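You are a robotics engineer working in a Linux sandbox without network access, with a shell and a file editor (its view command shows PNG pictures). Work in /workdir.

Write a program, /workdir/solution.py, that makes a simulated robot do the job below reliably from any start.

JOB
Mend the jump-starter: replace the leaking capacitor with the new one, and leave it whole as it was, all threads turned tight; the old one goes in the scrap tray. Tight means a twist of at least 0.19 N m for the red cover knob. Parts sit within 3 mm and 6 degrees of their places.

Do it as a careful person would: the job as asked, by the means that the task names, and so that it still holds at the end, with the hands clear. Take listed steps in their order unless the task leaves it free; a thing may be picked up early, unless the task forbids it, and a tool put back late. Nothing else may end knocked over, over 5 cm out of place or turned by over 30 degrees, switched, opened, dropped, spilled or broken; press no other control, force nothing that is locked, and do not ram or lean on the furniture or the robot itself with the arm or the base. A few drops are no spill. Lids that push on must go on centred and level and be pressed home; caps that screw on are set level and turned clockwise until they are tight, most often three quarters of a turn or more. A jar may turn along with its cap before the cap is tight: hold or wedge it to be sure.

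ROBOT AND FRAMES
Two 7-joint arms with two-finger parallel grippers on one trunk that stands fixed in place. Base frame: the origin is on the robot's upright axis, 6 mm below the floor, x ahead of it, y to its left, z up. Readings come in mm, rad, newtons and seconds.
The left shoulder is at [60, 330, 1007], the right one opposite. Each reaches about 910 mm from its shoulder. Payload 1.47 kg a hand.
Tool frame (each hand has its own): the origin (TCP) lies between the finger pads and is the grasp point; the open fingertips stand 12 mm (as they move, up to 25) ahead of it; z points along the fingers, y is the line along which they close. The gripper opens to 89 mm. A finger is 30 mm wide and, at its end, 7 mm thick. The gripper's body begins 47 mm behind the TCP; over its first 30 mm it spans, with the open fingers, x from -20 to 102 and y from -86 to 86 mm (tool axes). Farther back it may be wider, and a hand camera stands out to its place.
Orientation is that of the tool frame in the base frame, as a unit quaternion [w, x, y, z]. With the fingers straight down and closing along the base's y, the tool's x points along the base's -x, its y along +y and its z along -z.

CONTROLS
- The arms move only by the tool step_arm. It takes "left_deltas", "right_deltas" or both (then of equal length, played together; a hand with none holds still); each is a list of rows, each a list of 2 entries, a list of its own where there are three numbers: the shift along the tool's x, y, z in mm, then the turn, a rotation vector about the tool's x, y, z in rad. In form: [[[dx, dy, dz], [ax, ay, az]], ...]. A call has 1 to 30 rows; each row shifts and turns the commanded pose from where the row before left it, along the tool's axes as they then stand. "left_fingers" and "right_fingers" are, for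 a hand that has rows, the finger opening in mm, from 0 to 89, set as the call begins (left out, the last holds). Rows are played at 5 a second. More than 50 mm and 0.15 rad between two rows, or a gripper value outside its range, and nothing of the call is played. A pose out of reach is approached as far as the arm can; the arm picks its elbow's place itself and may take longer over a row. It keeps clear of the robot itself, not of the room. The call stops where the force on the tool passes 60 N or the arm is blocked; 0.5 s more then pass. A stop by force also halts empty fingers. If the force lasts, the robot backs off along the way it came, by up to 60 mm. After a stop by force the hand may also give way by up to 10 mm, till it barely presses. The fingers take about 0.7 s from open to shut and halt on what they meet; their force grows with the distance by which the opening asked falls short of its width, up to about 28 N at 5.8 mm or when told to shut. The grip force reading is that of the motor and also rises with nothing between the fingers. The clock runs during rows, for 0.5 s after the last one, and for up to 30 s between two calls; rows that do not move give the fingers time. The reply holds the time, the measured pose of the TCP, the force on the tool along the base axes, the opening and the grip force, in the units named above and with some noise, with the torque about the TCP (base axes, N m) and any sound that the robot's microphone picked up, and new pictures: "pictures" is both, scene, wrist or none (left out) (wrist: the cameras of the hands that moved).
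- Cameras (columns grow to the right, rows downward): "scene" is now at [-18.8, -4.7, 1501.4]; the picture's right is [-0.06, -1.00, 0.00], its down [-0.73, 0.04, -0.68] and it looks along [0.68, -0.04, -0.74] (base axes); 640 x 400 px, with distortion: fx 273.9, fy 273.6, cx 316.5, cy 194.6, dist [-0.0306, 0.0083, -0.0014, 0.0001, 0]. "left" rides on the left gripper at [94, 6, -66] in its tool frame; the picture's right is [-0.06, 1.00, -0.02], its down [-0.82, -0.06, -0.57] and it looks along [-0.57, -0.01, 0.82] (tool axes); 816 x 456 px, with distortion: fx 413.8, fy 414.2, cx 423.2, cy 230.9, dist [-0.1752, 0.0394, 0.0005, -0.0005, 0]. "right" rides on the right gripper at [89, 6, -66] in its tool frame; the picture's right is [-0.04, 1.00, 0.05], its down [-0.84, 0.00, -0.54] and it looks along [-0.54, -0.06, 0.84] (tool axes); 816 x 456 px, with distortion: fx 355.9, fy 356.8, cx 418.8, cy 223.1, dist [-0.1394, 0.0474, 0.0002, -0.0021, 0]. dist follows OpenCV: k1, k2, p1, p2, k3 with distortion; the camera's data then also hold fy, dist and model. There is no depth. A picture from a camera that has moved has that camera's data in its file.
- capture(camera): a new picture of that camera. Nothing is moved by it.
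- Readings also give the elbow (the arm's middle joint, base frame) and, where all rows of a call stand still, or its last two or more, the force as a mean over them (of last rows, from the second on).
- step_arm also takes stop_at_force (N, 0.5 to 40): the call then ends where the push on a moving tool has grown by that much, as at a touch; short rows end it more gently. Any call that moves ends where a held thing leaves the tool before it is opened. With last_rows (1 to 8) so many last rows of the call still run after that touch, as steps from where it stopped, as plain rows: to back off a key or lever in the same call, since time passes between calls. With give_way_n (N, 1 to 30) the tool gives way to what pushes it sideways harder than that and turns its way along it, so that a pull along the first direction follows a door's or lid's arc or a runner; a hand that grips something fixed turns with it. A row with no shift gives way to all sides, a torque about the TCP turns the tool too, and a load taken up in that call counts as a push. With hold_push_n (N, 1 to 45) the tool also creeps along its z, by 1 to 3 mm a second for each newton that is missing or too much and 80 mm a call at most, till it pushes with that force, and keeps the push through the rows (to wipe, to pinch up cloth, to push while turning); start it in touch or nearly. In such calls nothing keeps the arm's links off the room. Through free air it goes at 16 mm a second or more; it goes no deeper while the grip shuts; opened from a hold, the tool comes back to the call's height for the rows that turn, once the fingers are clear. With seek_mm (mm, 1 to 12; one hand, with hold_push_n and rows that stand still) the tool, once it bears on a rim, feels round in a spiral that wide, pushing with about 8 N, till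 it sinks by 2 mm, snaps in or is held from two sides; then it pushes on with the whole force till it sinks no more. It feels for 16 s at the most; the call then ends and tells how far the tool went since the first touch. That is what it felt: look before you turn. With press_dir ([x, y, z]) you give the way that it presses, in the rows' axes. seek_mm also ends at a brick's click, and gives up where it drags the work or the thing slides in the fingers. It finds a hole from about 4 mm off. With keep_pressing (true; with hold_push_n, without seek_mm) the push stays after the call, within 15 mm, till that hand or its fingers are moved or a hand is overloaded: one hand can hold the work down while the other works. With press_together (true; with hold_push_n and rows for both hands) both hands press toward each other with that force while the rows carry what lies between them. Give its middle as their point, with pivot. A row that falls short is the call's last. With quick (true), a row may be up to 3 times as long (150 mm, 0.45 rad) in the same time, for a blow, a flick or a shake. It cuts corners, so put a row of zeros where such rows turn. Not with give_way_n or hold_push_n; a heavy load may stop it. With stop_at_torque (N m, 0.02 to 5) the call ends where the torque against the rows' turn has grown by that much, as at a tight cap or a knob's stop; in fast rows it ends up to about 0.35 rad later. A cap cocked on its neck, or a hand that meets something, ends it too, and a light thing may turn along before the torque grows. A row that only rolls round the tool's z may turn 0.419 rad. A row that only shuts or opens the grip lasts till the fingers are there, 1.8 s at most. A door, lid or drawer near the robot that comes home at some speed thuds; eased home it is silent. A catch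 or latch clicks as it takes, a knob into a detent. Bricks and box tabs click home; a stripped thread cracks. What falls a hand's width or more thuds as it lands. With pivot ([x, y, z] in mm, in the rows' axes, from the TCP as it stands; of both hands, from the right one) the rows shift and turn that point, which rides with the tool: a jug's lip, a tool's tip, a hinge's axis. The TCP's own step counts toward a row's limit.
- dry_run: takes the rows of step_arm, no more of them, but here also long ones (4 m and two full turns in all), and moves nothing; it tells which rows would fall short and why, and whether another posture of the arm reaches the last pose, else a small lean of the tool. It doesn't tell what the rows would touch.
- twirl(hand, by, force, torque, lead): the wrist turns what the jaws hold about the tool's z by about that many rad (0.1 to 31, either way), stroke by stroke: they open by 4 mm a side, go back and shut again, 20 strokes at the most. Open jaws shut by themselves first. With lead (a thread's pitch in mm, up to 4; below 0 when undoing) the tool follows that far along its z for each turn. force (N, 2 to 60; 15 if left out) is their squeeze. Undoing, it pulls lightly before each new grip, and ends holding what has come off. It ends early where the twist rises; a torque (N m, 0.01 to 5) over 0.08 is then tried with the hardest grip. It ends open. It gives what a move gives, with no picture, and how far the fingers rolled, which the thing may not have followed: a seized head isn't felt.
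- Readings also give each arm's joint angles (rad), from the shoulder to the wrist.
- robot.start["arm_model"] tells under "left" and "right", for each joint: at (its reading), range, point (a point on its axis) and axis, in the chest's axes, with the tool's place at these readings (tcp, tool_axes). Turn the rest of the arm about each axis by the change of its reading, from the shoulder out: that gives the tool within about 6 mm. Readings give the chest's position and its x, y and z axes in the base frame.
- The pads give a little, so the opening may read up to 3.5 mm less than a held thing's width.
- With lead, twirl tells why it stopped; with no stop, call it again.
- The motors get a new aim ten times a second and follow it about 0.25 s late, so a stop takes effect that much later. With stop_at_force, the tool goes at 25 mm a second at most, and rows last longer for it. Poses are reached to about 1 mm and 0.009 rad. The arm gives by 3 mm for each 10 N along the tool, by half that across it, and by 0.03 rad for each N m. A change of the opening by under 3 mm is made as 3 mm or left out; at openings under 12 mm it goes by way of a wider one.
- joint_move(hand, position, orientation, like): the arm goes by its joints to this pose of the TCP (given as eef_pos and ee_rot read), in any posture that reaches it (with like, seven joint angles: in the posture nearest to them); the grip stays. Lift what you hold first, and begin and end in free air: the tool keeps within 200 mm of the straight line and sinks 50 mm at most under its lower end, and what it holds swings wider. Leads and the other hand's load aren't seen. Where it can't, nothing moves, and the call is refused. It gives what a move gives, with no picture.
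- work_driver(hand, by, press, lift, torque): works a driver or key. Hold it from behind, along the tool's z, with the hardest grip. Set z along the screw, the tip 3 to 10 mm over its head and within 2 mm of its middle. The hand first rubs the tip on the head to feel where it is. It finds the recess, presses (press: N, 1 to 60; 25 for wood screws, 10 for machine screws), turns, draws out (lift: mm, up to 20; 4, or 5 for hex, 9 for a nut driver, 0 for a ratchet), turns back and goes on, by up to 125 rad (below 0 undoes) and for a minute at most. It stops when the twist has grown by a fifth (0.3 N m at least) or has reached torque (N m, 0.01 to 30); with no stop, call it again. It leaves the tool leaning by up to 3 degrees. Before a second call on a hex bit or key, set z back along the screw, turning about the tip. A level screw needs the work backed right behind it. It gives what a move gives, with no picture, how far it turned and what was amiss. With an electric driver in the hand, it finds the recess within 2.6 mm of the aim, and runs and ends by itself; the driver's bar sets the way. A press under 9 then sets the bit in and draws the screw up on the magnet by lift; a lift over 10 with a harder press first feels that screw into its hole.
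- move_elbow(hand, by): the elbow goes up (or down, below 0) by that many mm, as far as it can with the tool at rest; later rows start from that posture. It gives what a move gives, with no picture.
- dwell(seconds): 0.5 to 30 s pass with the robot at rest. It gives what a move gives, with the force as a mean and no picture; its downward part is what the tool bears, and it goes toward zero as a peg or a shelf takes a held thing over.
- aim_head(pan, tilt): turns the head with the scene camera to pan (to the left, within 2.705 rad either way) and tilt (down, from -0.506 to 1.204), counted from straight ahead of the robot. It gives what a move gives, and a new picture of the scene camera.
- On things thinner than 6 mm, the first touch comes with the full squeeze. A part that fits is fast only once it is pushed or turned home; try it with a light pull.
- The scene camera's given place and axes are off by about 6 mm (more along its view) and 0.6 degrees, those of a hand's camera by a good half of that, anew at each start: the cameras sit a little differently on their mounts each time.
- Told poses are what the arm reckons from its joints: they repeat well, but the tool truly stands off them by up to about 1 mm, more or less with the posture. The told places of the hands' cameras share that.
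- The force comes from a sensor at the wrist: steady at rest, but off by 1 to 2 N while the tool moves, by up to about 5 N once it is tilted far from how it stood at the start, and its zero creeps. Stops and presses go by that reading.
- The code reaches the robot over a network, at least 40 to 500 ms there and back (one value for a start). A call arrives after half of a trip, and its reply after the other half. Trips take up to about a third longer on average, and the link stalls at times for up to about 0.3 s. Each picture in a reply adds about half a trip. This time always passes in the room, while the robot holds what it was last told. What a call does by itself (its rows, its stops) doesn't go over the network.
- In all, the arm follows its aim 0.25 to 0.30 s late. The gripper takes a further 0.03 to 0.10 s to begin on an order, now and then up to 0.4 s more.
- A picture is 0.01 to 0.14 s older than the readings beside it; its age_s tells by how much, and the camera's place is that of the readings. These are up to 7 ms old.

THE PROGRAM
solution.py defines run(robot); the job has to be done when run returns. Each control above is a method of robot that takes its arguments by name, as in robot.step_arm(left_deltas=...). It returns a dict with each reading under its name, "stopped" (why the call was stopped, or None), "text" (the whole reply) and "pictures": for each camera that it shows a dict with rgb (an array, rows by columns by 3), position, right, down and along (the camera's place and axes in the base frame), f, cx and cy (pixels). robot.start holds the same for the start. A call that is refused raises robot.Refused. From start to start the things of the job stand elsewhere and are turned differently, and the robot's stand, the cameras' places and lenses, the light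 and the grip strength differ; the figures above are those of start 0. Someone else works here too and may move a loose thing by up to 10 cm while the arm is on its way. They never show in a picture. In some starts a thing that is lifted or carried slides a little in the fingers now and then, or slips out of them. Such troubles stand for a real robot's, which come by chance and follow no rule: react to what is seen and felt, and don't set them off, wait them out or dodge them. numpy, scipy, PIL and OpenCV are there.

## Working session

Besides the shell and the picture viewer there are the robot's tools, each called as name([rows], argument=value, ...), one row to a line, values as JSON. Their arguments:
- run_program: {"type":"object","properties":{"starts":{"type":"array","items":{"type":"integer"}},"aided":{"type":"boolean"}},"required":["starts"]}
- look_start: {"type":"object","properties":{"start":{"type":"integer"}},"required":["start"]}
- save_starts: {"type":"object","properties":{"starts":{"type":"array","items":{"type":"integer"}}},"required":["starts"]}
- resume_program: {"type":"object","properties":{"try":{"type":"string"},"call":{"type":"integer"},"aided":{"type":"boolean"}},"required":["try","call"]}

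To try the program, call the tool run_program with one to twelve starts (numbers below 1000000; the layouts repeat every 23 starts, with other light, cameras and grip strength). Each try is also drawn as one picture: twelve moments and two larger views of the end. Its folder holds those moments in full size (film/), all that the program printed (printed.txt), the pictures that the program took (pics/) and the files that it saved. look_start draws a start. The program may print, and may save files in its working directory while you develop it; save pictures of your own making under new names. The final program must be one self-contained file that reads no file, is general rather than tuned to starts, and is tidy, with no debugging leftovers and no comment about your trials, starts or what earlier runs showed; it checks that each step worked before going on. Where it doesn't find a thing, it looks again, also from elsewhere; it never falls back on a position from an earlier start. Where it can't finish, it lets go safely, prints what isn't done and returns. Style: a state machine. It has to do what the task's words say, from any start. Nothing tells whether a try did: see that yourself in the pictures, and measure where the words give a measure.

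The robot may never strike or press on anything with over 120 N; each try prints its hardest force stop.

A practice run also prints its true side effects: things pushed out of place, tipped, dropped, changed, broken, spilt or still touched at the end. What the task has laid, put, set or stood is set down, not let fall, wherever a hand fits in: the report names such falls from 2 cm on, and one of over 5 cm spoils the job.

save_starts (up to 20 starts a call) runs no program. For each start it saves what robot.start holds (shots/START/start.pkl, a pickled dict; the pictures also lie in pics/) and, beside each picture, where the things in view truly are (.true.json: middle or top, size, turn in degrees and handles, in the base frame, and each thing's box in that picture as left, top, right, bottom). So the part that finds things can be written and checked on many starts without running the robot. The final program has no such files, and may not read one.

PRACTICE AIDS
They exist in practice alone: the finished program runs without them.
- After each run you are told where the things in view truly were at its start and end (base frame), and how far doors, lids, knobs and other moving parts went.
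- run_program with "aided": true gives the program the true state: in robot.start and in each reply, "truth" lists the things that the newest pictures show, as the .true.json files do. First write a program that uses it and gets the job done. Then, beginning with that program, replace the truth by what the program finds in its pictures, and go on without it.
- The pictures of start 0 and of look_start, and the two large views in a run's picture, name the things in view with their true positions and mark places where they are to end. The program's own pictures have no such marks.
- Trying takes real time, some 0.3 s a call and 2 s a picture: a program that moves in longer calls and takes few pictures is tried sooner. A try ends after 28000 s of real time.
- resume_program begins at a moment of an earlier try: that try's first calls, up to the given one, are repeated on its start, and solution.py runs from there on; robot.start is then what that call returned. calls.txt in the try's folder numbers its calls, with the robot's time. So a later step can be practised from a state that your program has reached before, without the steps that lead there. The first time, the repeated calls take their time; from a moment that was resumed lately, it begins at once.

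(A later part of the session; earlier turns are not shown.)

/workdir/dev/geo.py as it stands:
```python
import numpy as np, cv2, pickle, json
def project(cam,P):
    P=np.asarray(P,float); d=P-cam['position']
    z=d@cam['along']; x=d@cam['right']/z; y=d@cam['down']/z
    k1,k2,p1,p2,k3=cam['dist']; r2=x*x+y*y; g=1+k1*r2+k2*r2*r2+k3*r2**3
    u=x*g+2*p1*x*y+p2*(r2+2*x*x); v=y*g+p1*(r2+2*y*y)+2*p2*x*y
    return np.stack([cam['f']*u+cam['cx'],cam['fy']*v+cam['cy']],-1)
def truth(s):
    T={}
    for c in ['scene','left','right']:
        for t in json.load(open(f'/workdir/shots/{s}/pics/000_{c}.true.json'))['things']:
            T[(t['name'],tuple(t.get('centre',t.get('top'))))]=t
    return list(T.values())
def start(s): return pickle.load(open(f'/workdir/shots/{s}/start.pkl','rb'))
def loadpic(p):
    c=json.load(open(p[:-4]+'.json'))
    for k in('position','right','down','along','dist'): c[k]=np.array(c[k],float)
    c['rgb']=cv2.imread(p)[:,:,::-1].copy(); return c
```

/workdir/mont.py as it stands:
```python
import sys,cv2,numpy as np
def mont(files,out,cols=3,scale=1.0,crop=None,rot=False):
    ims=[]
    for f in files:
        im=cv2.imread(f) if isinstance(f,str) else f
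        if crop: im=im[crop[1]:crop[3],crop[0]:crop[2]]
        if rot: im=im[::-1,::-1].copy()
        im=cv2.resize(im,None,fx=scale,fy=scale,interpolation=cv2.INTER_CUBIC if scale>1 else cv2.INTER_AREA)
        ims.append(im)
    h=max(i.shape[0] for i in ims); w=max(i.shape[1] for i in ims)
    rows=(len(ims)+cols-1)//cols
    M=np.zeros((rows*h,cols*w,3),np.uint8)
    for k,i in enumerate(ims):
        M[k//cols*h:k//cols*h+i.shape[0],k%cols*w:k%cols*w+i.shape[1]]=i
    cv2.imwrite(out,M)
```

```bash
cd /workdir && cat src/e_place.py src/f_hands.py
```

```text
# ---------------------------------------------------------------- the workplace

@dataclass(eq=False)
class Part:
    name: str
    kind: Kind
    thing: Thing = None    # where it stands loose; None while it is fitted, held or lost
    yaw: float = 0.0       # how it was turned when it was lost
    rise: float = 0.0      # of a fitted knob: how far it stands up its thread

    @property
    def block(self):
        return block_of(self.kind, self.thing)


def block_of(kind, thing):
    return Block(thing.place([0, 0, kind.height]), np.multiply(kind.half, thing.scale), thing.yaw,
                 kind.radius * thing.scale)


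class Workplace:
    """What is known about the things on the bench."""

    def __init__(self, case, views):
        self.case = case
        self.room = mat_room(views, case)
        self.knobs = [Part("left knob", KNOB), Part("right knob", KNOB)]
        self.cover = Part("cover", COVER)
        self.old = Part("leaking capacitor", LEAKING)
        self.new = Part("new capacitor", CAPACITOR)
        self.tray = Part("scrap tray", TRAY)
        self.parts = [self.tray, self.new, self.cover, *self.knobs, self.old]
        self.fitted = {self.cover, self.old, *self.knobs}
        self.seat = None

    @property
    def scale(self):
        return self.case.scale

    @property
    def bench_z(self):
        return self.case.origin[2]

    @property
    def free_z(self):
        """Over this height nothing is in the way."""
        return self.bench_z + KNOB_Z * self.scale + 12

    @property
    def loose(self):
        return [part for part in self.parts if part.thing]

    @property
    def device(self):
        rises = {stud: knob.rise / self.scale for stud, knob in enumerate(self.knobs) if knob in self.fitted}
        sound = [] if self.seat is None else [seat for seat in range(len(SEAT_X)) if seat != self.seat]
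        return replace(self.case, solids=device_solids(rises, self.cover in self.fitted, sound),
                       among=tuple(part.block for part in self.loose))

    def in_case(self, kind, x, z):
        return replace(self.case, solids=kind.solids, origin=self.case.place([x, 0, z]), among=())

    def home(self, part):
        """The part where it belongs in the jump-starter."""
        if part in self.knobs:
            return self.in_case(KNOB, STUD_X[self.knobs.index(part)], COVER_Z + part.rise / self.scale)
        if part is self.cover:
            return self.in_case(COVER, 0, LEDGE_Z)
        return self.in_case(part.kind, SEAT_X[self.seat], SEAT_Z)

    def blocks(self, *without):
        """All that stands on the bench, but for some parts."""
        case = self.case
        blocks = [Block(case.place([0, 0, LEDGE_Z]), np.multiply(CASE_HALF, case.scale), case.yaw, 3)]
        blocks += [Block(case.place([x, 0, STUD_Z]), radius=3) for x in STUD_X]
        blocks += [block_of(CAPACITOR, self.in_case(CAPACITOR, x, SEAT_Z))
                   for seat, x in enumerate(SEAT_X) if seat != self.seat]
        blocks += [block_of(part.kind, self.home(part)) for part in self.fitted - set(without)
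                   if part is not self.old or self.seat is not None]
        return (*blocks, *(part.block for part in self.loose if part not in without))

    def obstacles(self, *without):
        """The blocks with the bench, and with room for the leaflet that leans back behind the work."""
        blocks = self.blocks()
        back = max(b.top[0] + b.radius + np.abs(turn_z(b.yaw)[0, :2]) @ b.half for b in blocks) + 20
        stairs = [Block(np.array([back + run + 500, 0, self.bench_z + 2 * run + 40]), (500, 900))
                  for run in range(0, 100, 20)]
        return (*self.blocks(*without), *stairs, Block(self.case.origin - 2 * UP, (900, 900)))

    def room_at(self, points):
        index = np.round((points - BENCH[0, 0])[..., :2] / BENCH_PITCH).astype(int)
        index = np.clip(index, 0, np.array(self.room.shape) - 1)
        return self.room[index[..., 0], index[..., 1]]

    def free_places(self, part, near):
        """Yields the part at places on the mat with room for the fingers, the nearest first."""
        blocks = self.blocks(part)
        if part is not self.cover and self.cover in self.fitted:
            blocks += tuple(block_of(COVER, place)
                            for place in islice(self.free_places(self.cover, self.case.origin), 1))
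        spots = BENCH[::2, ::2].reshape(-1, 3) + UP * self.bench_z
        ranked = []
        for turn in (0,) if part.kind.is_round else np.array([0, 15, -15, 90, -90]) * DEG:
            points = spots[:, None] + self.scale * part.kind.base @ turn_z(self.case.yaw + turn).T
            apart = np.min([block.beside(points).min(1) for block in blocks], axis=0)
            inside = self.room_at(points).min(1)
            fit = (apart > 22) & (inside > 4) & (points[..., 0].max(1) < self.case.origin[0] + 25)
            fit &= points[..., 1].min(1) > self.tray.thing.origin[1] - 20
            cost = (np.linalg.norm(spots[:, :2] - near[:2], axis=1) + 30 * abs(turn)
                    + 6 * np.maximum(32 - apart, 0) + 3 * np.maximum(25 - inside, 0))
            ranked += [(c, turn, tuple(spot)) for c, spot in zip(cost[fit], spots[fit])]
        for _, turn, spot in sorted(ranked):
            yield Thing(part.kind.solids, np.array(spot), self.case.yaw + turn, self.scale)

    def sight_case(self, views, spread=12, turn=8 * DEG):
        """Brings the place of the case up to date. Tells whether it was seen."""
        device = self.device
        score, found = search(device, views, spread, turn)
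        if np.linalg.norm(found.origin - device.origin) < 2.5 and abs(found.yaw - device.yaw) < 2 * DEG:
            found = device
        found = refine(showing_only(found, "case", "knob", "top"), views)
        seen = score > 0.25 and support(found, views, "case") > 0.6
        if seen:
            self.case = found
        return seen

    def sight_part(self, part, views):
        """Brings the place of a loose part up to date. Tells whether it was seen."""
        guess = replace(part.thing, among=self.blocks(part, self.tray))
        likeness, found = match(guess, views, 15, 0.0 if part.kind.is_round else 8 * DEG)
        if likeness > part.kind.alike:
            part.thing = found
        return likeness > part.kind.alike

    def find_loose(self, part, views):
        """Looks for a part all over the mat, where nothing else stands. Tells whether it was seen."""
        blocks = self.blocks(*([self.tray] if part is self.old else []))
        allowed = np.all([self.room > 0] + [block.beside(BENCH) > 5 for block in blocks], axis=0)
        best = part.kind.alike
        for likeness, thing in matches_on_bench(part.kind, views, self.bench_z,
                                                1.0 if part is self.tray else self.scale, allowed, blocks):
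            if likeness > best and all(block.beside(thing.place(0.6 * part.kind.base)).min() > 0 for block in blocks):
                best, part.thing = likeness, replace(thing, yaw=part.yaw + wrap(2 * (thing.yaw - part.yaw)) / 2)
        return best > part.kind.alike

    def take_stock(self, views):
        """Finds again all that is not fitted, since it may have been moved. Returns the parts not seen."""
        moved = {part: part.thing for part in self.loose if not self.sight_part(part, views)}
        for part, before in moved.items():
            part.thing, part.yaw = None, before.yaw
        missed = [part for part in self.parts
                  if not part.thing and part not in self.fitted and not self.find_loose(part, views)]
        for part in missed:
            part.thing = moved.get(part)
        return missed

    @property
    def scrapped(self):
        return bool(self.old.thing and self.tray.thing and self.tray.block.beside(self.old.thing.origin) < -10)


# ---------------------------------------------------------------- handling

LEANS = np.arange(0, 37, 4) * DEG
AROUND = np.array(sorted(range(-150, 151, 15), key=abs)) * DEG
FINGER_ROOM = 16.0    # how much wider than a part the fingers open


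@dataclass(frozen=True)
class Hold:
    """A part in a hand: its underside lies so far ahead of the pads, along the heading, and below them."""
    arm: Arm
    part: Part
    ahead: float
    below: float
    turn: float = 0.0    # from the part's yaw to the hand's heading

    def pose_for(self, place, like):
        """The pose that has the part at this place, with the lean of another and, if free, its heading."""
        heading = like.heading if self.part.kind.is_round else place.yaw + self.turn
        return Pose(place.origin - turn_z(heading) @ [self.ahead, 0, -self.below], heading, like.lean)

    def thing(self, scale):
        pose = self.arm.measured
        return Thing(self.part.kind.solids, pose.point + turn_z(pose.heading) @ [self.ahead, 0, -self.below],
                     pose.heading - self.turn, scale)


def following(pose, before, after):
    """The pose carried along with a thing that was seen at another place."""
    turn = after.yaw - before.yaw
    return Pose(after.origin + turn_z(turn) @ (pose.point - before.origin), pose.heading + turn, pose.lean)


class Hands:
    """Looking, reaching, picking up and setting down."""

    def __init__(self, link):
        self.link = link
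        self.arms = [Arm(link, "left"), Arm(link, "right")]
        self.cameras = {arm: Camera() for arm in self.arms}
        self.work = None
        self.hold = None

    def holds(self, arm):
        return self.hold is not None and self.hold.arm is arm

    # Looking

    def look(self, arm):
        picture = self.link.call("capture", camera=arm.side)["pictures"][arm.side]
        tcp, axes = arm.tool
        hidden = [tcp + hull @ axes.T for hull in finger_hulls(arm.gap)]
        if self.holds(arm):
            held = self.hold.thing(self.work.scale)
            hidden += [held.place(solid.corners) for solid in held.solids]
        return View(picture, self.cameras[arm], hidden)

    def overview(self, x, lean):
        """Pictures of the whole bench from above."""
        views = []
        for arm in reversed(self.arms):
            for y in (230.0, 50.0):
                self.travel(arm, arm.drawn_in(Pose(np.array([x, y * arm.sign, 965.0]), 0.0, lean)),
                            fingers=0 if self.holds(arm) else 89, settle=1)
                views.append(self.look(arm))
        return views

    def look_at(self, arm, target, heading, lean=0.0, height=70.0, **options):
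        """A picture with the target near its middle, from this high over it or higher."""
        pose = Pose(target, heading, lean)
        height = max(height, self.carry_z(pose) - target[2])
        eye, ray = pose.axes @ [92, 0, -78], pose.axes @ [-0.56, 0, 0.83]
        pose = pose.shifted(at_height(ray * (eye[2] + height) / ray[2] - eye, height))
        self.travel(arm, arm.drawn_in(pose), settle=1, **options)
        return self.look(arm)

    def sight_case(self, view):
        if not self.work.sight_case([view]):
            raise Trouble("the jump-starter is not where it was")

    def sight_part(self, part, view):
        if not self.work.sight_part(part, [view]):
            raise Trouble(f"the {part.name} is not where it was")

    # Planning

    def opening(self, kind, room=FINGER_ROOM):
        return kind.width * self.work.scale + room

    def grasp(self, arm, kind, place, lean, obstacles, turn=0.0):
        """The best pose of this lean in which the arm can hold and lift a part at a place, or None."""
        tips = place.place([0, 0, kind.tips])
        outline = hand_outline(self.opening(kind))
        headings = [place.yaw + turn]
        if kind.is_round:
            headings += [place.yaw + turn + np.pi, *(arm.bearing(tips) + AROUND)]
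        best, most = None, 2.5
        for heading in headings:
            pose = Pose.with_tips_at(tips, heading, lean)
            if arm.reaches(pose) and arm.reaches(pose.raised(self.work.free_z - place.origin[2])):
                room = min(clearance(pose, outline, obstacles), 14)
                if room > most + 0.5:
                    best, most = pose, room
        return best

    def ways(self, point):
        """Arms and leans to work at a point with, the most upright and nearest first."""
        arms = sorted(self.arms, key=lambda arm: np.linalg.norm(point - arm.shoulder))
        return [(arm, lean) for lean in LEANS for arm in arms]

    def plan_carry(self, part, source, target=None):
        """The arm with its pose for taking a part from the source to the target, or to any free place."""
        obstacles = self.work.obstacles(part)
        for arm, lean in self.ways(source.origin):
            for turn in (0.0,) if part.kind.is_round else (0.0, np.pi):
                pick = self.grasp(arm, part.kind, source, lean, obstacles, turn)
                if pick and (self.grasp(arm, part.kind, target, lean, obstacles, turn) if target
                             else self.plan_parking(arm, part, pick, turn)):
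                    return arm, pick
        raise Trouble(f"no hand gets at the {part.name}")

    def plan_parking(self, arm, part, pose, turn=0.0):
        """A free place for the part, with the pose for setting it down there from this one, or None."""
        obstacles = self.work.obstacles(part)
        for place in islice(self.work.free_places(part, pose.point), 0, 1200, 3):
            easy = arm.reaches(Pose(at_height(place.origin, self.work.free_z + 60), arm.bearing(place.origin)))
            put = easy and self.grasp(arm, part.kind, place, pose.lean, obstacles, turn)
            if put:
                return place, put
        return None

    def plan_putting(self, place):
        """The pose that has the held part at this place."""
        hold = self.hold
        put = self.grasp(hold.arm, hold.part.kind, place, hold.arm.pose.lean, self.work.obstacles(), hold.turn)
        if not put:
            raise Trouble(f"the {hold.arm.side} hand does not get the {hold.part.name} to its place")
        return hold.pose_for(place, put)

    # Moving

    def carry_z(self, pose):
        """The lowest height at which a hand passes over everything."""
        if not self.work:
            return -np.inf
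        hanging = Pose.with_tips_at(np.zeros(3), 0, pose.lean).point[2]
        return self.work.free_z + (max(hanging, self.hold.below) if self.hold else hanging)

    def rise(self, arm):
        if arm.pose.point[2] < self.carry_z(arm.pose) - 3:
            arm.move(arm.pose.at_height(self.carry_z(arm.pose)), step=20)
            self.check_hold()

    def withdraw(self, arm):
        if np.linalg.norm(arm.pose.point - arm.rest.point) > 10:
            self.fly(arm, arm.rest)

    def travel(self, arm, goal, **options):
        """Has the other arm make way and goes to the goal, or to the lowest free height over it."""
        self.withdraw(self.arms[1 - self.arms.index(arm)])
        self.fly(arm, goal, **options)

    def fly(self, arm, goal, **options):
        self.rise(arm)
        goal = goal.at_height(max(goal.point[2], self.carry_z(goal)))
        for _ in range(3):
            straight = [arm.on_way_to(goal, share / 6) for share in range(1, 6)]
            detour = [arm.drawn_in(pose) for pose in straight if not arm.reaches(pose)]
            stop = arm.move(*detour, goal, step=30 if self.hold else 45, **options)
            self.check_hold()
            if not stop:
                return
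        raise Trouble(f"the {arm.side} arm was held up: {stop}")

    def grips(self, arm, part):
        return abs(arm.gap - part.kind.width * self.work.scale) < 3.5

    def check_hold(self):
        hold = self.hold
        if hold and not self.grips(hold.arm, hold.part):
            self.hold = None
            hold.part.yaw = hold.thing(self.work.scale).yaw
            raise Trouble(f"the {hold.part.name} has left the fingers")

    def straddle(self, arm, grasp):
        """Lowers the open fingers round a part."""
        arm.reach(grasp.at_height(arm.pose.point[2]))
        arm.ease(grasp, settle=1)
        arm.reach(grasp)

    def shut_on(self, arm, part):
        arm.set_fingers(0)
        if not self.grips(arm, part):
            raise Trouble(f"the fingers missed the {part.name}")

    def take_hold(self, arm, part, place):
        """Shuts the fingers on a part at a place."""
        self.shut_on(arm, part)
        pose = arm.measured
        ahead, _, up = (place.origin - pose.point) @ turn_z(pose.heading)
        self.hold = Hold(arm, part, ahead, -up, np.pi * round((pose.heading - place.yaw) / np.pi))
        part.thing = None

    def pick_up(self, arm, part, grasp):
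        """Takes a loose part, with a look from afar and one from close by."""
        planned = part.thing
        top = planned.place([0, 0, part.kind.height])
        self.sight_part(part, self.look_at(arm, top, grasp.heading, grasp.lean, 0 if part.kind.is_round else 90,
                                           fingers=self.opening(part.kind)))
        over = following(grasp.raised((part.kind.height - part.kind.tips) * planned.scale + 12), planned, part.thing)
        self.travel(arm, over)
        arm.ease(over, settle=1)
        self.sight_part(part, self.look(arm))
        self.straddle(arm, following(grasp, planned, part.thing))
        self.take_hold(arm, part, part.thing)

    def set_down(self, place, like):
        """Stands the held part at a place and lets go of it."""
        arm, part = self.hold.arm, self.hold.part
        pose = self.hold.pose_for(place, like)
        self.travel(arm, pose)
        arm.feel(pose.raised(9), 5)
        height = arm.touch_down(pose.point[2])
        self.check_hold()
        if not -4 < height < 16:
            raise Trouble(f"the {part.name} finds no footing")
        part.thing = place
        self.let_go()

    def let_go(self):
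        hold, self.hold = self.hold, None
        hold.arm.set_fingers(self.opening(hold.part.kind))
        self.rise(hold.arm)

    def park(self):
        """Sets the held part down on a free place."""
        hold = self.hold
        plan = self.plan_parking(hold.arm, hold.part, hold.arm.pose, hold.turn)
        if not plan:
            raise Trouble(f"there is no free place for the {hold.part.name}")
        self.set_down(*plan)

    def come_free(self):
        """Puts down what is carried, and takes both hands off the work."""
        if self.hold and self.hold.part in self.work.fitted:
            self.lower_and_let_go()
        elif self.hold:
            self.park()
        for arm in self.arms:
            if arm.gap < 80 and arm.pose.point[2] < self.carry_z(arm.pose):
                arm.set_fingers(arm.gap + (FINGER_ROOM if arm.shut else 4))
        for arm in self.arms:
            self.withdraw(arm)

    def lower_and_let_go(self):
        """Lets go of the held part on whatever lies right under it."""
        arm = self.hold.arm
        arm.feel(arm.pose.at_height(self.work.bench_z + self.hold.below - 3), 4, step=3)
        self.let_go()
```

```bash
cd /workdir && cat src/g_job.py; cat dev/ed.py; cat dev/dbg.py
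```

```text
# ---------------------------------------------------------------- the job

TURN = 2 * np.pi
LEAD = 1.0 / TURN       # rise of a knob for each rad that it is undone
THREAD_LENGTH = 5.7
SNUG_TWIST = 0.10       # N m, as are the next two
TIGHT_TWIST = 0.19
AIMED_TWIST = 0.38
VANTAGES = ((660.0, 35 * DEG), (730.0, 35 * DEG), (600.0, 10 * DEG))    # x and lean of the hands for an overview
TRIES = 4


class Job:
    """The state machine. Each state is a method that does one step, checks it and returns the next state."""

    def __init__(self, robot):
        self.hands = Hands(Link(robot))
        self.work = None
        self.loosened = False
        self.scrapped = False
        self.tight = False
        self.setbacks = Counter()
        self.vantages = cycle(VANTAGES)

    def run(self):
        state = self.survey
        while state:
            try:
                state = state()
            except Trouble as trouble:
                print(f"{state.__name__}: {trouble}")
                self.setbacks[state] += 1
                if self.setbacks[state] > TRIES:
                    state = self.give_up
                else:
                    state = self.recover if self.work else self.survey

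    def next_step(self):
        """The first step that is still to be done."""
        work = self.work
        knobs_on = [knob for knob in work.knobs if knob in work.fitted]
        if work.new not in work.fitted:
            if knobs_on:
                return self.remove_knob if self.loosened else self.loosen
            if work.cover in work.fitted:
                return self.remove_cover
            if work.seat is None:
                return self.find_leak
            return self.fit_capacitor if self.scrapped else self.scrap_capacitor
        if work.cover not in work.fitted:
            return self.fit_cover
        if any(knob.rise for knob in knobs_on):
            return self.screw_down
        if knobs_on != work.knobs:
            return self.fit_knob
        return self.finish if self.tight else self.tighten

    # States

    def survey(self):
        """Finds the things, and learns from views all round how the cameras sit on the hands."""
        hands = self.hands
        for arm in hands.arms:
            arm.unfold()
        views = hands.overview(*next(self.vantages))
        device = find_device(views)
        if not device:
            raise Trouble("the jump-starter is not to be seen")
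        balance_colours(views, device)
        hands.work = Workplace(device, views)
        top = device.place([0, 0, COVER_Z])
        for arm in hands.arms:
            bearing = arm.bearing(top)
            views.append(hands.look_at(arm, top, bearing, 35 * DEG))
            over = arm.drawn_in(Pose(top + 85 * UP, bearing))
            for roll in (-120, 0, 120):
                hands.travel(arm, over.turned(roll * DEG * arm.sign), settle=1)
                views.append(hands.look(arm))
        work = hands.work = Workplace(fit_device(device, views), views)
        work.take_stock(views)
        for part in (work.tray, work.new):
            self.place_of(part)
        self.work = work
        return self.next_step()

    def loosen(self):
        for arm, knob in self.braced_knobs(1):
            if all(self.wrench(arm, knob, 1) > TIGHT_TWIST for _ in range(TRIES)):
                raise Trouble(f"the {knob.name} does not come loose")
        self.loosened = True
        return self.next_step()

    def remove_knob(self):
        work, hands = self.work, self.hands
        knob = next(knob for knob in work.knobs if knob in work.fitted)
        arm, grasp, sweep = self.plan_turning(knob, lambda arm, pose: hands.plan_parking(arm, knob, pose))
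        grasp = self.straddle_knob(arm, knob, grasp)
        below = grasp.point[2] - work.home(knob).origin[2]
        for _ in range(round(10 * TURN / sweep)):
            idle = arm.force[2]
            end = grasp.turned(sweep).raised(LEAD * sweep)
            self.stroke(arm, knob, end)
            knob.rise = min(knob.rise + LEAD * sweep, THREAD_LENGTH)
            if knob.rise > 0.75 * THREAD_LENGTH and not self.thread_holds(arm, idle):
                work.fitted.remove(knob)
                knob.rise = 0.0
                hands.hold = Hold(arm, knob, 0.0, below)
                hands.park()
                return self.next_step()
            grasp = grasp.at_height(work.home(knob).origin[2] + below)
            self.swing_back(arm, end, grasp)
        raise Trouble(f"the {knob.name} does not come off")

    def remove_cover(self):
        self.take_out(self.work.cover)
        self.hands.park()
        return self.next_step()

    def find_leak(self):
        work, hands = self.work, self.hands
        arm, _ = hands.ways(work.case.origin)[0]
        for heading in (work.case.yaw, work.case.yaw + np.pi, 0.0):
            view = self.view_case(arm, heading)
            stains = [self.stain(view, x) for x in SEAT_X]
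            clean, worst = sorted(stains)[-2:]
            if worst > clean + 0.5:
                work.seat = stains.index(worst)
                return self.next_step()
        raise Trouble("no capacitor is seen to leak")

    def scrap_capacitor(self):
        work, hands = self.work, self.hands
        if work.old in work.fitted:
            self.take_out(work.old, self.scrap_place())
        else:
            self.fetch(work.old, self.scrap_place())
        arm, put = hands.hold.arm, hands.plan_putting(self.scrap_place())
        hands.sight_part(work.tray, hands.look_at(arm, work.tray.thing.origin, put.heading, put.lean))
        hands.set_down(self.scrap_place(), put)
        hands.sight_part(work.old, hands.look(arm))
        self.scrapped = work.scrapped
        return self.next_step()

    def fit_capacitor(self):
        self.put_in(self.work.new)
        return self.next_step()

    def fit_cover(self):
        self.put_in(self.work.cover)
        return self.next_step()

    def fit_knob(self):
        work, hands = self.work, self.hands
        knob = next(knob for knob in work.knobs if knob not in work.fitted)
        place, obstacles = self.place_of(knob), work.obstacles(knob)
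        arm, grasp, sweep = self.plan_turning(
            knob, lambda arm, pose: hands.grasp(arm, KNOB, place, pose.lean, obstacles))
        hands.pick_up(arm, knob, hands.grasp(arm, KNOB, place, grasp.lean, obstacles))
        hands.sight_case(hands.look_at(arm, work.home(knob).origin, self.outboard(knob), height=50))
        self.start_thread(arm, knob, hands.hold.pose_for(work.home(knob), grasp.turned(sweep)), sweep)
        knob.rise = THREAD_LENGTH - LEAD * sweep
        work.fitted.add(knob)
        hands.let_go()
        return self.next_step()

    def screw_down(self):
        work = self.work
        knob = next(knob for knob in work.knobs if knob in work.fitted and knob.rise)
        arm, grasp, sweep = self.plan_turning(knob, lambda arm, pose: True)
        grasp = self.straddle_knob(arm, knob, grasp.turned(sweep))
        below = grasp.point[2] - work.home(knob).origin[2]
        for _ in range(round(9 * TURN / sweep)):
            end = grasp.turned(-sweep).raised(-LEAD * sweep)
            if (self.stroke(arm, knob, end, swing=0.41 if knob.rise > 1.5 else 0.2, stop_at_torque=SNUG_TWIST)
                    and arm.move(arm.pose.turned(-15 * DEG), swing=0.05, stop_at_torque=SNUG_TWIST)):
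                knob.rise = 0.0
                arm.set_fingers(self.hands.opening(KNOB))
                return self.next_step()
            knob.rise = max(knob.rise - LEAD * sweep, 0.1)
            grasp = grasp.at_height(work.home(knob).origin[2] + below)
            self.swing_back(arm, grasp)
        raise Trouble(f"the {knob.name} does not come down")

    def tighten(self):
        """Turns the knobs to twice the twist that is asked for, or as far toward it as the fingers hold."""
        for arm, knob in self.braced_knobs(-1):
            twists = [0.0]
            while twists[-1] < AIMED_TWIST and min(twists[-2:]) < 1.2 * TIGHT_TWIST and len(twists) <= TRIES:
                twists.append(self.wrench(arm, knob, -1))
            if max(twists) < 1.2 * TIGHT_TWIST:
                knob.rise = 0.1
                raise Trouble(f"the {knob.name} is not tight")
            print(f"The {knob.name} is turned to {max(twists):.2f} N m.")
        self.tight = True
        return self.next_step()

    def finish(self):
        self.hands.come_free()
        print("The capacitor is replaced, the jump-starter is closed and the old one is in the scrap tray.")

    def recover(self):
        """Frees the hands and looks how everything stands."""
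        work, hands = self.work, self.hands
        hands.come_free()
        views = []
        for vantage in VANTAGES:
            views += hands.overview(*vantage)
            if (work.sight_case(views) or work.sight_case(views, 120, 30 * DEG)) and not work.take_stock(views):
                break
        self.scrapped = self.scrapped or work.scrapped
        return self.next_step()

    def give_up(self):
        try:
            if self.hands.hold and self.setbacks[self.recover]:
                self.hands.lower_and_let_go()
            self.hands.come_free()
        except Trouble as trouble:
            print(f"give_up: {trouble}")
        step = self.next_step() if self.work else self.survey
        print(f"The job is not done: it stands before the step {step.__name__}.")

    # Looking at the jump-starter

    @staticmethod
    def place_of(part):
        if not part.thing:
            raise Trouble(f"the {part.name} is not to be seen")
        return part.thing

    def outboard(self, knob):
        return self.work.case.yaw + np.pi * self.work.knobs.index(knob)

    def view_case(self, arm, heading, target=None):
        target = self.work.case.place([0, 0, COVER_Z]) if target is None else target
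        view = self.hands.look_at(arm, target, heading, fingers=89)
        self.hands.sight_case(view)
        return view

    def sits_home(self, arm, part):
        """Tells whether the top of a fitted part is seen where it belongs."""
        view = self.view_case(arm, arm.pose.heading)
        home = replace(self.work.home(part), solids=part.kind.solids[-1:])
        likeness, seen = match(home, [view], 6)
        return likeness > 0.5 and np.linalg.norm(seen.origin - home.origin) < 3

    def stain(self, view, x):
        """How much a seat's capacitor looks crusted brown on top rather than grey in a teal rim."""
        capacitor = self.work.in_case(CAPACITOR, x, SEAT_Z)
        brown = view.read(view.share["red"], view.project(capacitor.place(drum(9, 58, 59))))
        rim = contrast(showing_only(capacitor, "top"), [view], level_grid(1, 1, 1.0), 1.5).max()
        return np.nan_to_num(brown).mean() - rim

    # Carrying

    def scrap_place(self):
        tray = self.place_of(self.work.tray)
        return Thing(LEAKING.solids, tray.origin + 4 * UP, tray.yaw, self.work.scale)

    def take_out(self, part, target=None):
        """Lifts a fitted part clear of the jump-starter."""
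        work, hands = self.work, self.hands
        planned = work.home(part)
        arm, grasp = hands.plan_carry(part, planned, target)
        self.view_case(arm, grasp.heading)
        grasp = following(grasp, planned, work.home(part))
        hands.travel(arm, grasp, fingers=hands.opening(part.kind), settle=1)
        hands.straddle(arm, grasp)
        hands.take_hold(arm, part, work.home(part))
        arm.ease(grasp.raised(part.kind.depth * work.scale + 3), force=12)
        work.fitted.remove(part)

    def fetch(self, part, target):
        """Picks a loose part up so that it can go to the target."""
        arm, grasp = self.hands.plan_carry(part, self.place_of(part), target)
        self.hands.pick_up(arm, part, grasp)

    def put_in(self, part):
        """Takes a loose part to its place in the jump-starter and lowers it home."""
        work, hands = self.work, self.hands
        self.fetch(part, work.home(part))
        arm, put = hands.hold.arm, hands.plan_putting(work.home(part))
        hands.travel(arm, put, settle=1)
        if part.kind.is_round:
            hands.sight_case(hands.look(arm))
        put = hands.hold.pose_for(work.home(part), put)
        arm.ease(put.raised(part.kind.depth * work.scale + 8), settle=1)
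        arm.reach(arm.pose)
        for _ in range(3):
            if arm.pose.point[2] > put.point[2] + 8:
                arm.feel(arm.pose.at_height(put.point[2] + 6), 6, step=3)
            height = arm.touch_down(put.point[2], 6)
            hands.check_hold()
            if height < 2.5:
                break
            arm.seek(8, 3)
        if not -4 < height < 9:
            raise Trouble(f"the {part.name} does not go home")
        work.fitted.add(part)
        hands.let_go()
        if not self.sits_home(arm, part):
            self.take_out(part)
            raise Trouble(f"the {part.name} does not sit in its place")

    # Turning

    def plan_turning(self, knob, suits):
        """The arm, its pose at the clockwise end of a stroke on the knob, and the stroke's sweep."""
        work, hands = self.work, self.hands
        tips = work.home(knob).place([0, 0, KNOB.tips])
        outline, obstacles = hand_outline(hands.opening(KNOB)), work.obstacles(knob)
        for arm, lean in hands.ways(tips):
            sweep = (120 if lean else 240) * DEG
            for middle in (0, 30 * arm.sign, -30 * arm.sign):
                poses = [Pose.with_tips_at(tips, arm.bearing(tips) + middle * DEG + turn, lean)
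                         for turn in np.linspace(-sweep / 2, sweep / 2, 9)]
                if all(arm.reaches(pose.at_height(hands.carry_z(pose) + 3)) and clearance(pose, outline, obstacles) > 2
                       for pose in poses):
                    if suits(arm, poses[0]):
                        return arm, poses[0], sweep
                    break
        raise Trouble(f"no hand gets at the {knob.name}")

    def straddle_knob(self, arm, knob, grasp, looked=False):
        """Sets the open fingers round a fitted knob as it is seen from close by. Returns their pose."""
        work, hands = self.work, self.hands
        if not looked:
            self.view_case(arm, self.outboard(knob), work.home(knob).origin)
        hands.fly(arm, replace(grasp, point=work.home(knob).origin), fingers=hands.opening(KNOB), settle=1)
        likeness, seen = match(work.home(knob), [hands.look(arm)], 6)
        if likeness < 0.5:
            raise Trouble(f"the {knob.name} is not on its stud")
        grasp = replace(grasp, point=at_height(seen.origin, grasp.point[2]))
        hands.straddle(arm, grasp)
        return grasp

    def stroke(self, arm, knob, end, **options):
        """Grips the knob and turns it. Tells whether the turn was stopped."""
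        stop = arm.move(end, fingers=0, wait=2, **options)
        if not self.hands.grips(arm, knob):
            raise Trouble(f"the fingers missed the {knob.name}")
        return bool(stop)

    def swing_back(self, arm, *poses):
        arm.move(*poses, fingers=self.hands.opening(KNOB), wait=2)

    @staticmethod
    def thread_holds(arm, idle, lift=12):
        """Pulls the gripped knob up bit by bit. Tells whether its thread holds it back."""
        for _ in range(0, lift, 2):
            arm.move(arm.pose.raised(2), settle=3)
            if arm.reading("mean force")[2] - idle < -2:
                return True
        return False

    def start_thread(self, arm, knob, home, sweep):
        """Sets the held knob on its stud and turns it till the thread takes."""
        tip = (STUD_Z - COVER_Z) * self.work.scale
        self.hands.travel(arm, home)
        arm.ease(home.raised(tip + 5), settle=3)
        arm.reach(arm.pose)
        idle = arm.force[2]
        for attempt in range(3):
            if arm.touch_down(home.point[2] + THREAD_LENGTH, 4) > 2 and attempt:
                arm.seek(6, 2)
            start = replace(home, point=arm.pose.point)
            arm.move(start, start.turned(-sweep), swing=0.3, hold_push_n=4, press_dir=(-UP @ home.axes).tolist())
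            arm.adopt_measured()
            self.hands.check_hold()
            if self.thread_holds(arm, idle, 8):
                return
            arm.reach(home.raised(tip + 3))
        raise Trouble(f"the {knob.name} does not take its thread")

    def plan_wrenching(self, arm, knob, way):
        """A grasp that leans away from the other knob and leaves room for a short stroke this way round."""
        hands = self.hands
        tips = self.work.home(knob).place([0, 0, KNOB.tips])
        outline, obstacles = hand_outline(hands.opening(KNOB)), self.work.obstacles(knob)
        for lean in -LEANS[3:]:
            for back in (0, 10, -10, 20, -20, 30, 40):
                middle = Pose.with_tips_at(tips, self.outboard(knob) + back * DEG * arm.sign, lean)
                poses = [middle.turned(way * turn * DEG) for turn in (-15, 0, 15)]
                if all(arm.reaches(pose.at_height(hands.carry_z(pose))) and clearance(pose, outline, obstacles) > 2
                       for pose in poses):
                    return poses[0]
        raise Trouble(f"the {arm.side} hand does not get at the {knob.name}")

    def braced_knobs(self, way):
        """Sets each hand round the knob on its side, and yields them in turn.
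        The other hand closes in on its knob meanwhile, to keep the case from turning along."""
        work, hands = self.work, self.hands
        knobs = dict(zip(hands.arms, work.knobs))
        arms = [arm for arm, _ in hands.ways(work.case.origin)[:2]]
        self.view_case(arms[0], self.outboard(knobs[arms[0]]))
        for arm in arms:
            self.straddle_knob(arm, knobs[arm], self.plan_wrenching(arm, knobs[arm], way), looked=True)
        for arm, other in zip(arms, reversed(arms)):
            other.set_fingers(hands.opening(KNOB, 4))
            yield arm, knobs[arm]
            other.set_fingers(hands.opening(KNOB))

    def wrench(self, arm, knob, way):
        """Turns the knob in small steps, for a short stroke at most. Returns the greatest twist that it bore."""
        start, idle = arm.pose, arm.twist
        self.hands.shut_on(arm, knob)
        twists, borne = [], 0.0
        while len(twists) < 10 and borne < AIMED_TWIST:
            arm.move(arm.pose.turned(3 * DEG * way))
            twists.append((idle - arm.twist) * way)
            borne = max(borne, sum(twists[-3:]) / 3)    # single readings scatter
        self.swing_back(arm, start)
        return borne


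def run(robot):
    Job(robot).run()
def sub(path, old, new, count=1):
    path=P.get(path,path); s=open(path).read()
    assert old in s, (path, old)
    open(path,'w').write(s.replace(old,new,count))
def between(path, a, b, new):
    path=P.get(path,path); s=open(path).read()
    i=s.index(a); j=s.index(b,i) if b else len(s)
    open(path,'w').write(s[:i]+new+s[j:])
import glob
P={f.split('/')[-1][0]:f for f in glob.glob('/workdir/src/?_*.py')}


# ---- development hooks
import sys, json, time, inspect, pickle
np.set_printoptions(precision=1, suppress=True, linewidth=200)
_f=lambda v,d=1:'['+' '.join('%.*f'%(d,x) for x in v)+']'
_J=[None]; _T=[[]]; _n=[0]
_call=Link.call
def call(self,control,**k):
    if _L: print('   ',_S())
    r=_call(self,control,**k); _n[0]+=1
    names=[f.function for f in inspect.stack(0)[1:7] if f.function not in('move','fly','feel','run','call','w','<module>','<listcomp>','_run_code','run_path','_run_module_code')]
    if control=='capture':
        _T[0]=[t for t in r.get('truth',[]) if 'centre' in t]
        print('%d PIC'%_n[0],k['camera'],'/'.join(names[1:4])); return r
    side=k.get('hand') or ('left' if 'left_deltas' in k else 'right')
    if _J[0] is None: return r
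    a=_J[0].hands.arms[side=='right']; m=a.measured
    print('%d %s t%.0f'%(_n[0],side[0],r['clock']),'/'.join(names[:3]),_f(m.point),'h%.1f l%.1f'%(m.heading/DEG,m.lean/DEG),'e'+_f(m.point-a.pose.point),'F'+_f(a.force),'tw%.2f'%a.twist,'g',a.gap)
    for ln in r['text'].split('\n'):
        if not ln.startswith(('clock','left_','right_','chest','head','stops so far')) and 'joints allow' not in ln: print('     |',ln.replace('the force on the tool changed by as much as was asked; the commanded pose now lies on the row\'s line, as far along as the tool got','touch')[:200])
    return r
Link.call=call
def _err(th,name):
    c=[t for t in _T[0] if t['name']==name]
    if not c: return ''
    t=min(c,key=lambda t:np.linalg.norm(np.array(t['centre'][:2])-th.origin[:2]))
    return 'err '+_f(th.origin[:2]-t['centre'][:2])+' yaw %.1f z %.1f tilt %d'%(wrap(2*(th.yaw-t['yaw']*DEG))/2/DEG,th.origin[2]-t['foot_top_z'][0],t['tilt'])
_search=search
def search(thing,views,spread,turn=0.0):
    s,t=_search(thing,views,spread,turn)
    _L.append('srch %.2f'%s+_f((t.origin-thing.origin)[:2],0)); return s,t
_L=[]
def _S():
    t=' '.join(_L); _L.clear(); return t
_support=support
def support(thing,views,name=None):
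    s=_support(thing,views,name); _L.append('sup %.2f'%s); return s
def _after(cls,name,f):
    g=getattr(cls,name)
    def w(self,*a,**k):
        r=g(self,*a,**k); f(self,r,*a); return r
    w.__name__=name; setattr(cls,name,w)
_after(Workplace,'sight_case',lambda s,r,*a:print('   CASE',r,_f(s.case.origin),'%.2f'%(s.case.yaw/DEG),'s%.3f'%s.scale,_err(s.case.moved(turn_z(s.case.yaw)@[0,1.2,0]),'jump-starter case'),_S()))
_N={'left knob':'red cover knob','right knob':'red cover knob','cover':'black cover','new capacitor':'capacitor'}
_after(Workplace,'sight_part',lambda s,r,p,*a:print('   PART',r,p.name,_f(p.thing.origin),_err(p.thing,_N.get(p.name,p.name)),_S()))
_after(Workplace,'find_loose',lambda s,r,p,*a:print('   FIND',p.name,p.thing and (_f(p.thing.origin),_err(p.thing,_N.get(p.name,p.name))),_S()))
_after(Hands,'take_hold',lambda s,r,*a:print('   HOLD %.1f %.1f'%(s.hold.ahead,s.hold.below)))
_after(Job,'stain',lambda s,r,v,x:print('   STAIN %.2f'%r,_f((refine(showing_only(s.work.in_case(CAPACITOR,x,SEAT_Z),'top'),[v]).origin-s.work.case.origin)@turn_z(s.work.case.yaw)/s.work.scale)))
_after(Job,'next_step',lambda s,r:print('== STATE',r.__name__))
_M=[]
_look=Hands.look
def look(self,arm):
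    v=_look(self,arm); w=self.work
    h=self.hold
    _M.append(dict(n=_n[0],side=arm.side,tool=arm.tool,gap=arm.gap,mount=self.cameras[arm].mount.copy(),gain=self.cameras[arm].gain,truth=_T[0],
        why=[f.function for f in inspect.stack(0)[1:5]],
        case=w and (w.case.origin,w.case.yaw,w.scale),fitted=w and [(p.name,p.rise) for p in w.fitted],seat=w and w.seat,
        loose=w and [(p.name,p.thing.origin,p.thing.yaw,p.thing.scale) for p in w.loose],
        hold=h and (h.arm.side,h.part.name,h.ahead,h.below,h.turn)))
    pickle.dump(_M,open('meta.pkl','wb'))
    if self.holds(arm): print('   HELD',h.part.name,_err(h.thing(w.scale),_N.get(h.part.name,h.part.name)))
    return v
Hands.look=look
_td=Arm.touch_down
def touch_down(self,*a,**k):
    H=_J[0].hands
    if 'truth' in H.link.readings and H.holds(self): H.look(self)
    return _td(self,*a,**k)
Arm.touch_down=touch_down
_after(Hands,'take_hold',lambda s,r,a,*_:'truth' in s.link.readings and s.look(a))
_after(Job,'wrench',lambda s,r,a,k,w:print('   WRENCH',k.name,w,'%.2f'%r,'truth' in s.hands.link.readings and s.hands.look(a) and [(t['yaw'],t['name'][-4:]) for t in sorted(_T[0],key=lambda t:-t['centre'][1]) if t['name'][-4:] in('knob','case')]))
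def run(robot):
    out=sys.stdout
    sys.stdout=open('log.txt','w',buffering=1)
    _J[0]=Job(robot); _J[0].run()
```

```bash
cd /workdir && ls runs | tail -15; ls runs/022_start71; grep -n -B3 -A4 "left the tool" runs/022_start71/log.txt | cut -c1-220 | head -70; cat dev/sum.py; cat dev/ds.py
```

```text
021_start69
021_start74
021_start82
022_start71
022_start72
022_start74
022_start75
022_start77
022_start78
022_start79
022_start80
022_start81
022_start83
023_start71
024_start77
calls.txt
film
film.png
log.txt
meta.pkl
pics
printed.txt
solution.py
119-107 l t218 rise/travel/set_down [643.3 76.7 856.6] h96.3 l-0.2 e[0.9 -0.1 0.3] F[-0.2 0.0 0.0] tw0.00 g 25.9
120-108 l t220 travel/set_down/park [642.4 146.5 856.3] h91.6 l-0.1 e[-0.6 -0.5 0.0] F[-0.5 -0.2 -0.1] tw-0.01 g 25.9
121-109 l t225 set_down/park/remove_knob [643.0 146.4 758.2] h91.6 l-0.2 e[0.0 -0.6 0.7] F[-0.4 -0.2 0.3] tw0.00 g 0.0
122:     | stopped in row 20 (left hand): the held thing left the tool; the commanded pose is now the measured one
123-110 PIC left look/touch_down/set_down
124-   HELD left knob err [3.0 30.4] yaw -24.4 z 8.9 tilt 180
125-111 l t228 touch_down/touch_down/set_down [643.1 146.9 746.1] h91.6 l-0.2 e[0.1 0.5 2.6] F[-0.3 0.0 0.4] tw0.00 g 0.0
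126-     | stopped in row 11 (left hand): touch
--
227-189 PIC left look/<lambda>/take_out
228-   HELD cover err [0.1 0.1] yaw -0.4 z -0.4 tilt 0
229-190 l t410 ease/take_out/remove_cover [645.3 8.0 855.3] h91.6 l0.0 e[0.1 -0.1 0.1] F[-0.4 0.0 0.1] tw0.00 g 20.7
230:     | stopped in row 12 (left hand): the held thing left the tool; the commanded pose is now the measured one
231-remove_cover: the left hand met something on its way
232-191 l t410 lower_and_let_go/come_free/recover [645.2 8.0 855.4] h91.6 l0.0 e[-0.1 0.0 98.4] F[-0.3 0.0 0.1] tw0.00 g 0.0
233:     | stopped in row 1 (left hand): the held thing left the tool; the commanded pose is now the measured one
234-192 l t412 set_fingers/let_go/lower_and_let_go [645.2 8.0 855.3] h91.6 l0.0 e[0.0 0.0 -0.1] F[-0.3 0.2 0.2] tw0.00 g 64.0
235-193 l t416 withdraw/come_free/recover [559.3 430.2 970.4] h60.0 l-0.0 e[-0.7 0.2 0.4] F[0.0 0.1 0.0] tw-0.00 g 64.0
236-194 r t418 travel/overview/recover [659.8 -229.3 965.2] h0.1 l35.1 e[-0.2 0.7 0.2] F[-0.4 0.6 -0.2] tw-0.05 g 88.8
237-195 PIC right look/overview/recover
import sys,re,glob
for d in sys.argv[1:]:
    L=open(d+'/log.txt').read().split('\n') if glob.glob(d+'/log.txt') else []
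    L+=open(d+'/printed.txt').read().split('\n')
    out=[];W=[]
    for i,l in enumerate(L):
        if 'WRENCH' in l:
            m=re.match(r'.*WRENCH (.)\w+ knob (-?1) ([\d.]+)',l); y=re.findall(r'\((-?\d+)\.0, .knob',l)
            W.append(m[1]+('+' if m[2]=='1' else '-')+m[3][1:]+('@'+y[0 if m[1]=='l' else -1] if y and m[2]!='1' else ''))
        elif 'is turned to' in l: W.append('='+l.split()[-3][1:])
        elif 'HELD' in l:
            m=re.search(r'err \[(\S+) (\S+)\] yaw (\S+) z (\S+) tilt (\d+)',l)
            if m and (max(abs(float(m[1])),abs(float(m[2])))>2.8 or abs(float(m[4]))>4.5 or int(m[5])>4): out.append('%d '%(i+1)+l.strip())
        elif re.search(r'^[a-z_]+:|^The job|Traceback|Error|PART False|CASE False|FIND [^sn]|left the tool|slid',l): out.append('%d '%(i+1)+l.strip()[:150])
    print('##',d[5:],'OK' if any(l.startswith('The capacitor is') for l in L) else 'FAIL',' '.join(W))
    for o in out[:12]: print('   ',o)
import glob,json,time,sys,pickle,os
for _f in sorted(glob.glob('/workdir/src/?_*.py')): exec(compile(open(_f).read(),_f,'exec'))
sys.path.insert(0,'/workdir'); sys.path.insert(0,'/workdir/dev')
from mont import mont
from geo import loadpic
np.set_printoptions(precision=2,suppress=True,linewidth=200)
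KN={'left knob':KNOB,'right knob':KNOB,'cover':COVER,'new capacitor':CAPACITOR,'leaking capacitor':LEAKING,'scrap tray':TRAY}
TN={'left knob':'red cover knob','right knob':'red cover knob','cover':'black cover','new capacitor':'capacitor'}
def draw(view,things,within=2):
    im=np.nan_to_num(view.raw*view.camera.gain,nan=90).clip(0,255).astype(np.uint8)[:,:,::-1].copy()
    for t in things:
        for s,p,tg in t.outlines(view):
            for u in view.project(t.place(p)): cv2.circle(im,tuple(np.int32(np.clip(u,-1e4,1e4)*16)),18,(0,255,0),-1,cv2.LINE_AA,4)
        for e in find_edges(t,[view],within):
            for u in e.pixels: cv2.circle(im,tuple(np.int32(u*16)),12,(255,0,0),-1,cv2.LINE_AA,4)
    return im
def crop(im,u,r,s=245):
    u=np.clip(np.array(u),-100,[im.shape[1]+100,im.shape[0]+100]).astype(int)+500; im=np.pad(im,((500,500),(500,500),(0,0)))
    return cv2.resize(im[u[1]-r:u[1]+r,u[0]-r:u[0]+r],(s,s),interpolation=cv2.INTER_AREA if 2*r>s else cv2.INTER_CUBIC)
class Run:
    def __init__(s,d):
        s.d=d; s.M=pickle.load(open(d+'/meta.pkl','rb')); s.cams={}
        for m,f in zip(s.M,sorted([f for f in glob.glob(d+'/pics/*.png') if '/000_' not in f and 'scene' not in f],key=lambda f:int(f.split('/')[-1].split('_')[0]))):
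            m['f']=f
            c=s.cams.setdefault(m['side'],Camera()); c.mount,c.gain=m['mount'],m['gain']
        s.case=[m['case'] for m in s.M if m['case']][-1]
    def view(s,m,held=True):
        f=m['f']
        tcp,axes=m['tool']; hid=[tcp+h@axes.T for h in finger_hulls(m['gap'])]
        if held and m['hold'] and m['hold'][0]==m['side']:
            t=s.held(m); hid+=[t.place(x.corners) for x in t.solids]
        return View(loadpic(f),s.cams[m['side']],hid)
    def held(s,m):
        _,name,ahead,below,turn=m['hold'][:5]; p=Pose.of_tool(*m['tool'])
        return Thing(KN[name].solids,p.point+turn_z(p.heading)@[ahead,0,-below],p.heading-turn,s.case[2])
    def work(s,m,views):
        o,y,sc=m['case'] if m['case'] and 'survey' not in m['why'] else s.case
        w=Workplace(Thing(device_solids({0:0,1:0}),o,y,sc),views); P={p.name:p for p in w.parts}
        if m['fitted'] is not None:
            w.fitted={P[n] for n,r in m['fitted']}; w.seat=m['seat']
            for n,r in m['fitted']: P[n].rise=r
            for n,o,y,sc in m['loose']: P[n].thing=Thing(P[n].kind.solids,o,y,sc)
        return w
def true(m,name,near):
    c=[t for t in m['truth'] if t['name']==TN.get(name,name)]
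    return c and min(c,key=lambda t:np.linalg.norm(np.array(t['centre'][:2])-near[:2]))
```

```bash
cd /workdir && ls runs/023_start71/pics runs/024_start77/pics | tr '\n' ' '; cat dev/x2.py; cat runs/023_start71/printed.txt | cut -c1-200 | head -40; grep -n "PIC.*find_leak" runs/022_start7[1-5]/log.txt; cat mont.py
```

```text
runs/023_start71/pics: 379_right.json 379_right.png 384_left.json 384_left.png 396_left.json 396_left.png 406_left.json 406_left.png 409_scene.json 409_scene.png 413_left.json 413_left.png 420_left.json 420_left.png 423_scene.json 423_scene.png 427_left.json 427_left.png  runs/024_start77/pics: 221_right.json 221_right.png 238_left.json 238_left.png 245_left.json 245_left.png 250_scene.json 250_scene.png 254_left.json 254_left.png 256_left.json 256_left.png 258_left.json 258_left.png 260_left.json 260_left.png 267_left.json 267_left.png 271_scene.json 271_scene.png 275_left.json 275_left.png 277_left.json 277_left.png 279_left.json 279_left.png 281_left.json 281_left.png import sys,pickle
np.set_printoptions(precision=1,suppress=True,linewidth=200)
def run(robot):
    sys.stdout=open('log.txt','w',buffering=1)
    link=Link(robot); link.call('dwell',seconds=0.5); L,R=Arm(link,'left'),Arm(link,'right'); Z=734.0
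    def see(a,name,near):
        T=[t for t in link.call('capture',camera=a.side)['truth'] if 'centre' in t and t['name']==name]
        t=min(T,key=lambda t:np.linalg.norm(np.array(t['centre'][:2])-near[:2])) if T else None
        print('  see',t and (t['centre'],t['size'],t['yaw'],t['tilt'],t['foot_top_z'])); return t
    def go(a,*p,**k):
        s=a.move(*p,settle=1,**k); m=a.measured; print(a.side[0],m.point,'h%.0f l%.0f'%(m.heading/DEG,m.lean/DEG),a.gap,a.reading('joint angles'),s or '')
    def tip(a,c,h,l1,l2,tips,op,name):
        p=Pose.with_tips_at(at_height(c,Z+tips),h*DEG,l1*DEG)
        go(a,p.raised(110),fingers=op); a.reach(p.raised(50),step=20); a.ease(p,settle=1); a.reach(p); a.set_fingers(0); print('gap',a.gap)
        go(a,p.raised(45),step=15); go(a,replace(a.pose,lean=l2*DEG)); see(a,name,c)
        print('touch',a.touch_down(Z+19)+19); link.call('capture',camera='scene'); a.set_fingers(op); go(a,a.pose.raised(70),step=15); go(a,replace(a.pose.raised(20),lean=0.0)); return see(a,name,c)
    S=np.array([570,230,0.]); K='red cover knob'
    p=Pose.with_tips_at(np.array([640,124,Z+2]),90*DEG); go(L,p.raised(120),fingers=42); go(L,p.raised(70)); see(L,K,p.point); L.reach(L.pose); L.ease(p); L.reach(p); L.set_fingers(0); go(L,p.raised(110),step=15)
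    p=Pose.with_tips_at(at_height(S,Z+2),-70*DEG); go(L,p.raised(110)); go(L,p.raised(10),step=15); L.touch_down(p.point[2]); L.set_fingers(42); go(L,p.raised(50)); t=see(L,K,S)
    for tips in (1.5,5): t=tip(L,np.array(t['centre']),-70,-20,70,tips,42,K)
    K='leaking capacitor'
    p=Pose.with_tips_at(np.array([626,-171,Z+35]),-40*DEG,12*DEG); go(L,L.pose.raised(40)); go(L,p.raised(100),fingers=50); L.ease(p); L.reach(p); L.set_fingers(0); go(L,p.raised(110),step=15)
    S=np.array([570,300,0.]); p=Pose.with_tips_at(at_height(S,Z+31),-70*DEG,12*DEG); go(L,p.raised(115)); go(L,p.raised(10),step=15); L.touch_down(p.point[2]); L.set_fingers(50); go(L,p.raised(70)); t=see(L,K,S)
    t=tip(L,np.array(t['centre']),-70,70,-20,12,50,K)
    for h in (110,20): go(L,Pose(at_height(t['centre'],Z+110),h*DEG)); t=see(L,K,S)
    t=tip(L,np.array(t['centre']),-70,-20,70,5,50,K)
Traceback (most recent call last):
  File "solution.py", line 326, in run
    p=Pose.with_tips_at(np.array([626,-171,Z+35]),-40*DEG,12*DEG); go(L,L.pose.raised(40)); go(L,p.raised(100),fingers=50); L.ease(p); L.reach(p); L.set_fingers(0); go(L,p.raised(110),step=15)
                                                                                                                            ~~~~~~^^^
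  File "solution.py", line 280, in ease
    raise Trouble(f"the {self.side} hand met something on its way")
<run_path>.Trouble: the left hand met something on its way
import sys,cv2,numpy as np
def mont(files,out,cols=3,scale=1.0,crop=None,rot=False):
    ims=[]
    for f in files:
        im=cv2.imread(f) if isinstance(f,str) else f
        if crop: im=im[crop[1]:crop[3],crop[0]:crop[2]]
        if rot: im=im[::-1,::-1].copy()
        im=cv2.resize(im,None,fx=scale,fy=scale,interpolation=cv2.INTER_CUBIC if scale>1 else cv2.INTER_AREA)
        ims.append(im)
    h=max(i.shape[0] for i in ims); w=max(i.shape[1] for i in ims)
    rows=(len(ims)+cols-1)//cols
    M=np.zeros((rows*h,cols*w,3),np.uint8)
    for k,i in enumerate(ims):
        M[k//cols*h:k//cols*h+i.shape[0],k%cols*w:k%cols*w+i.shape[1]]=i
    cv2.imwrite(out,M)
```

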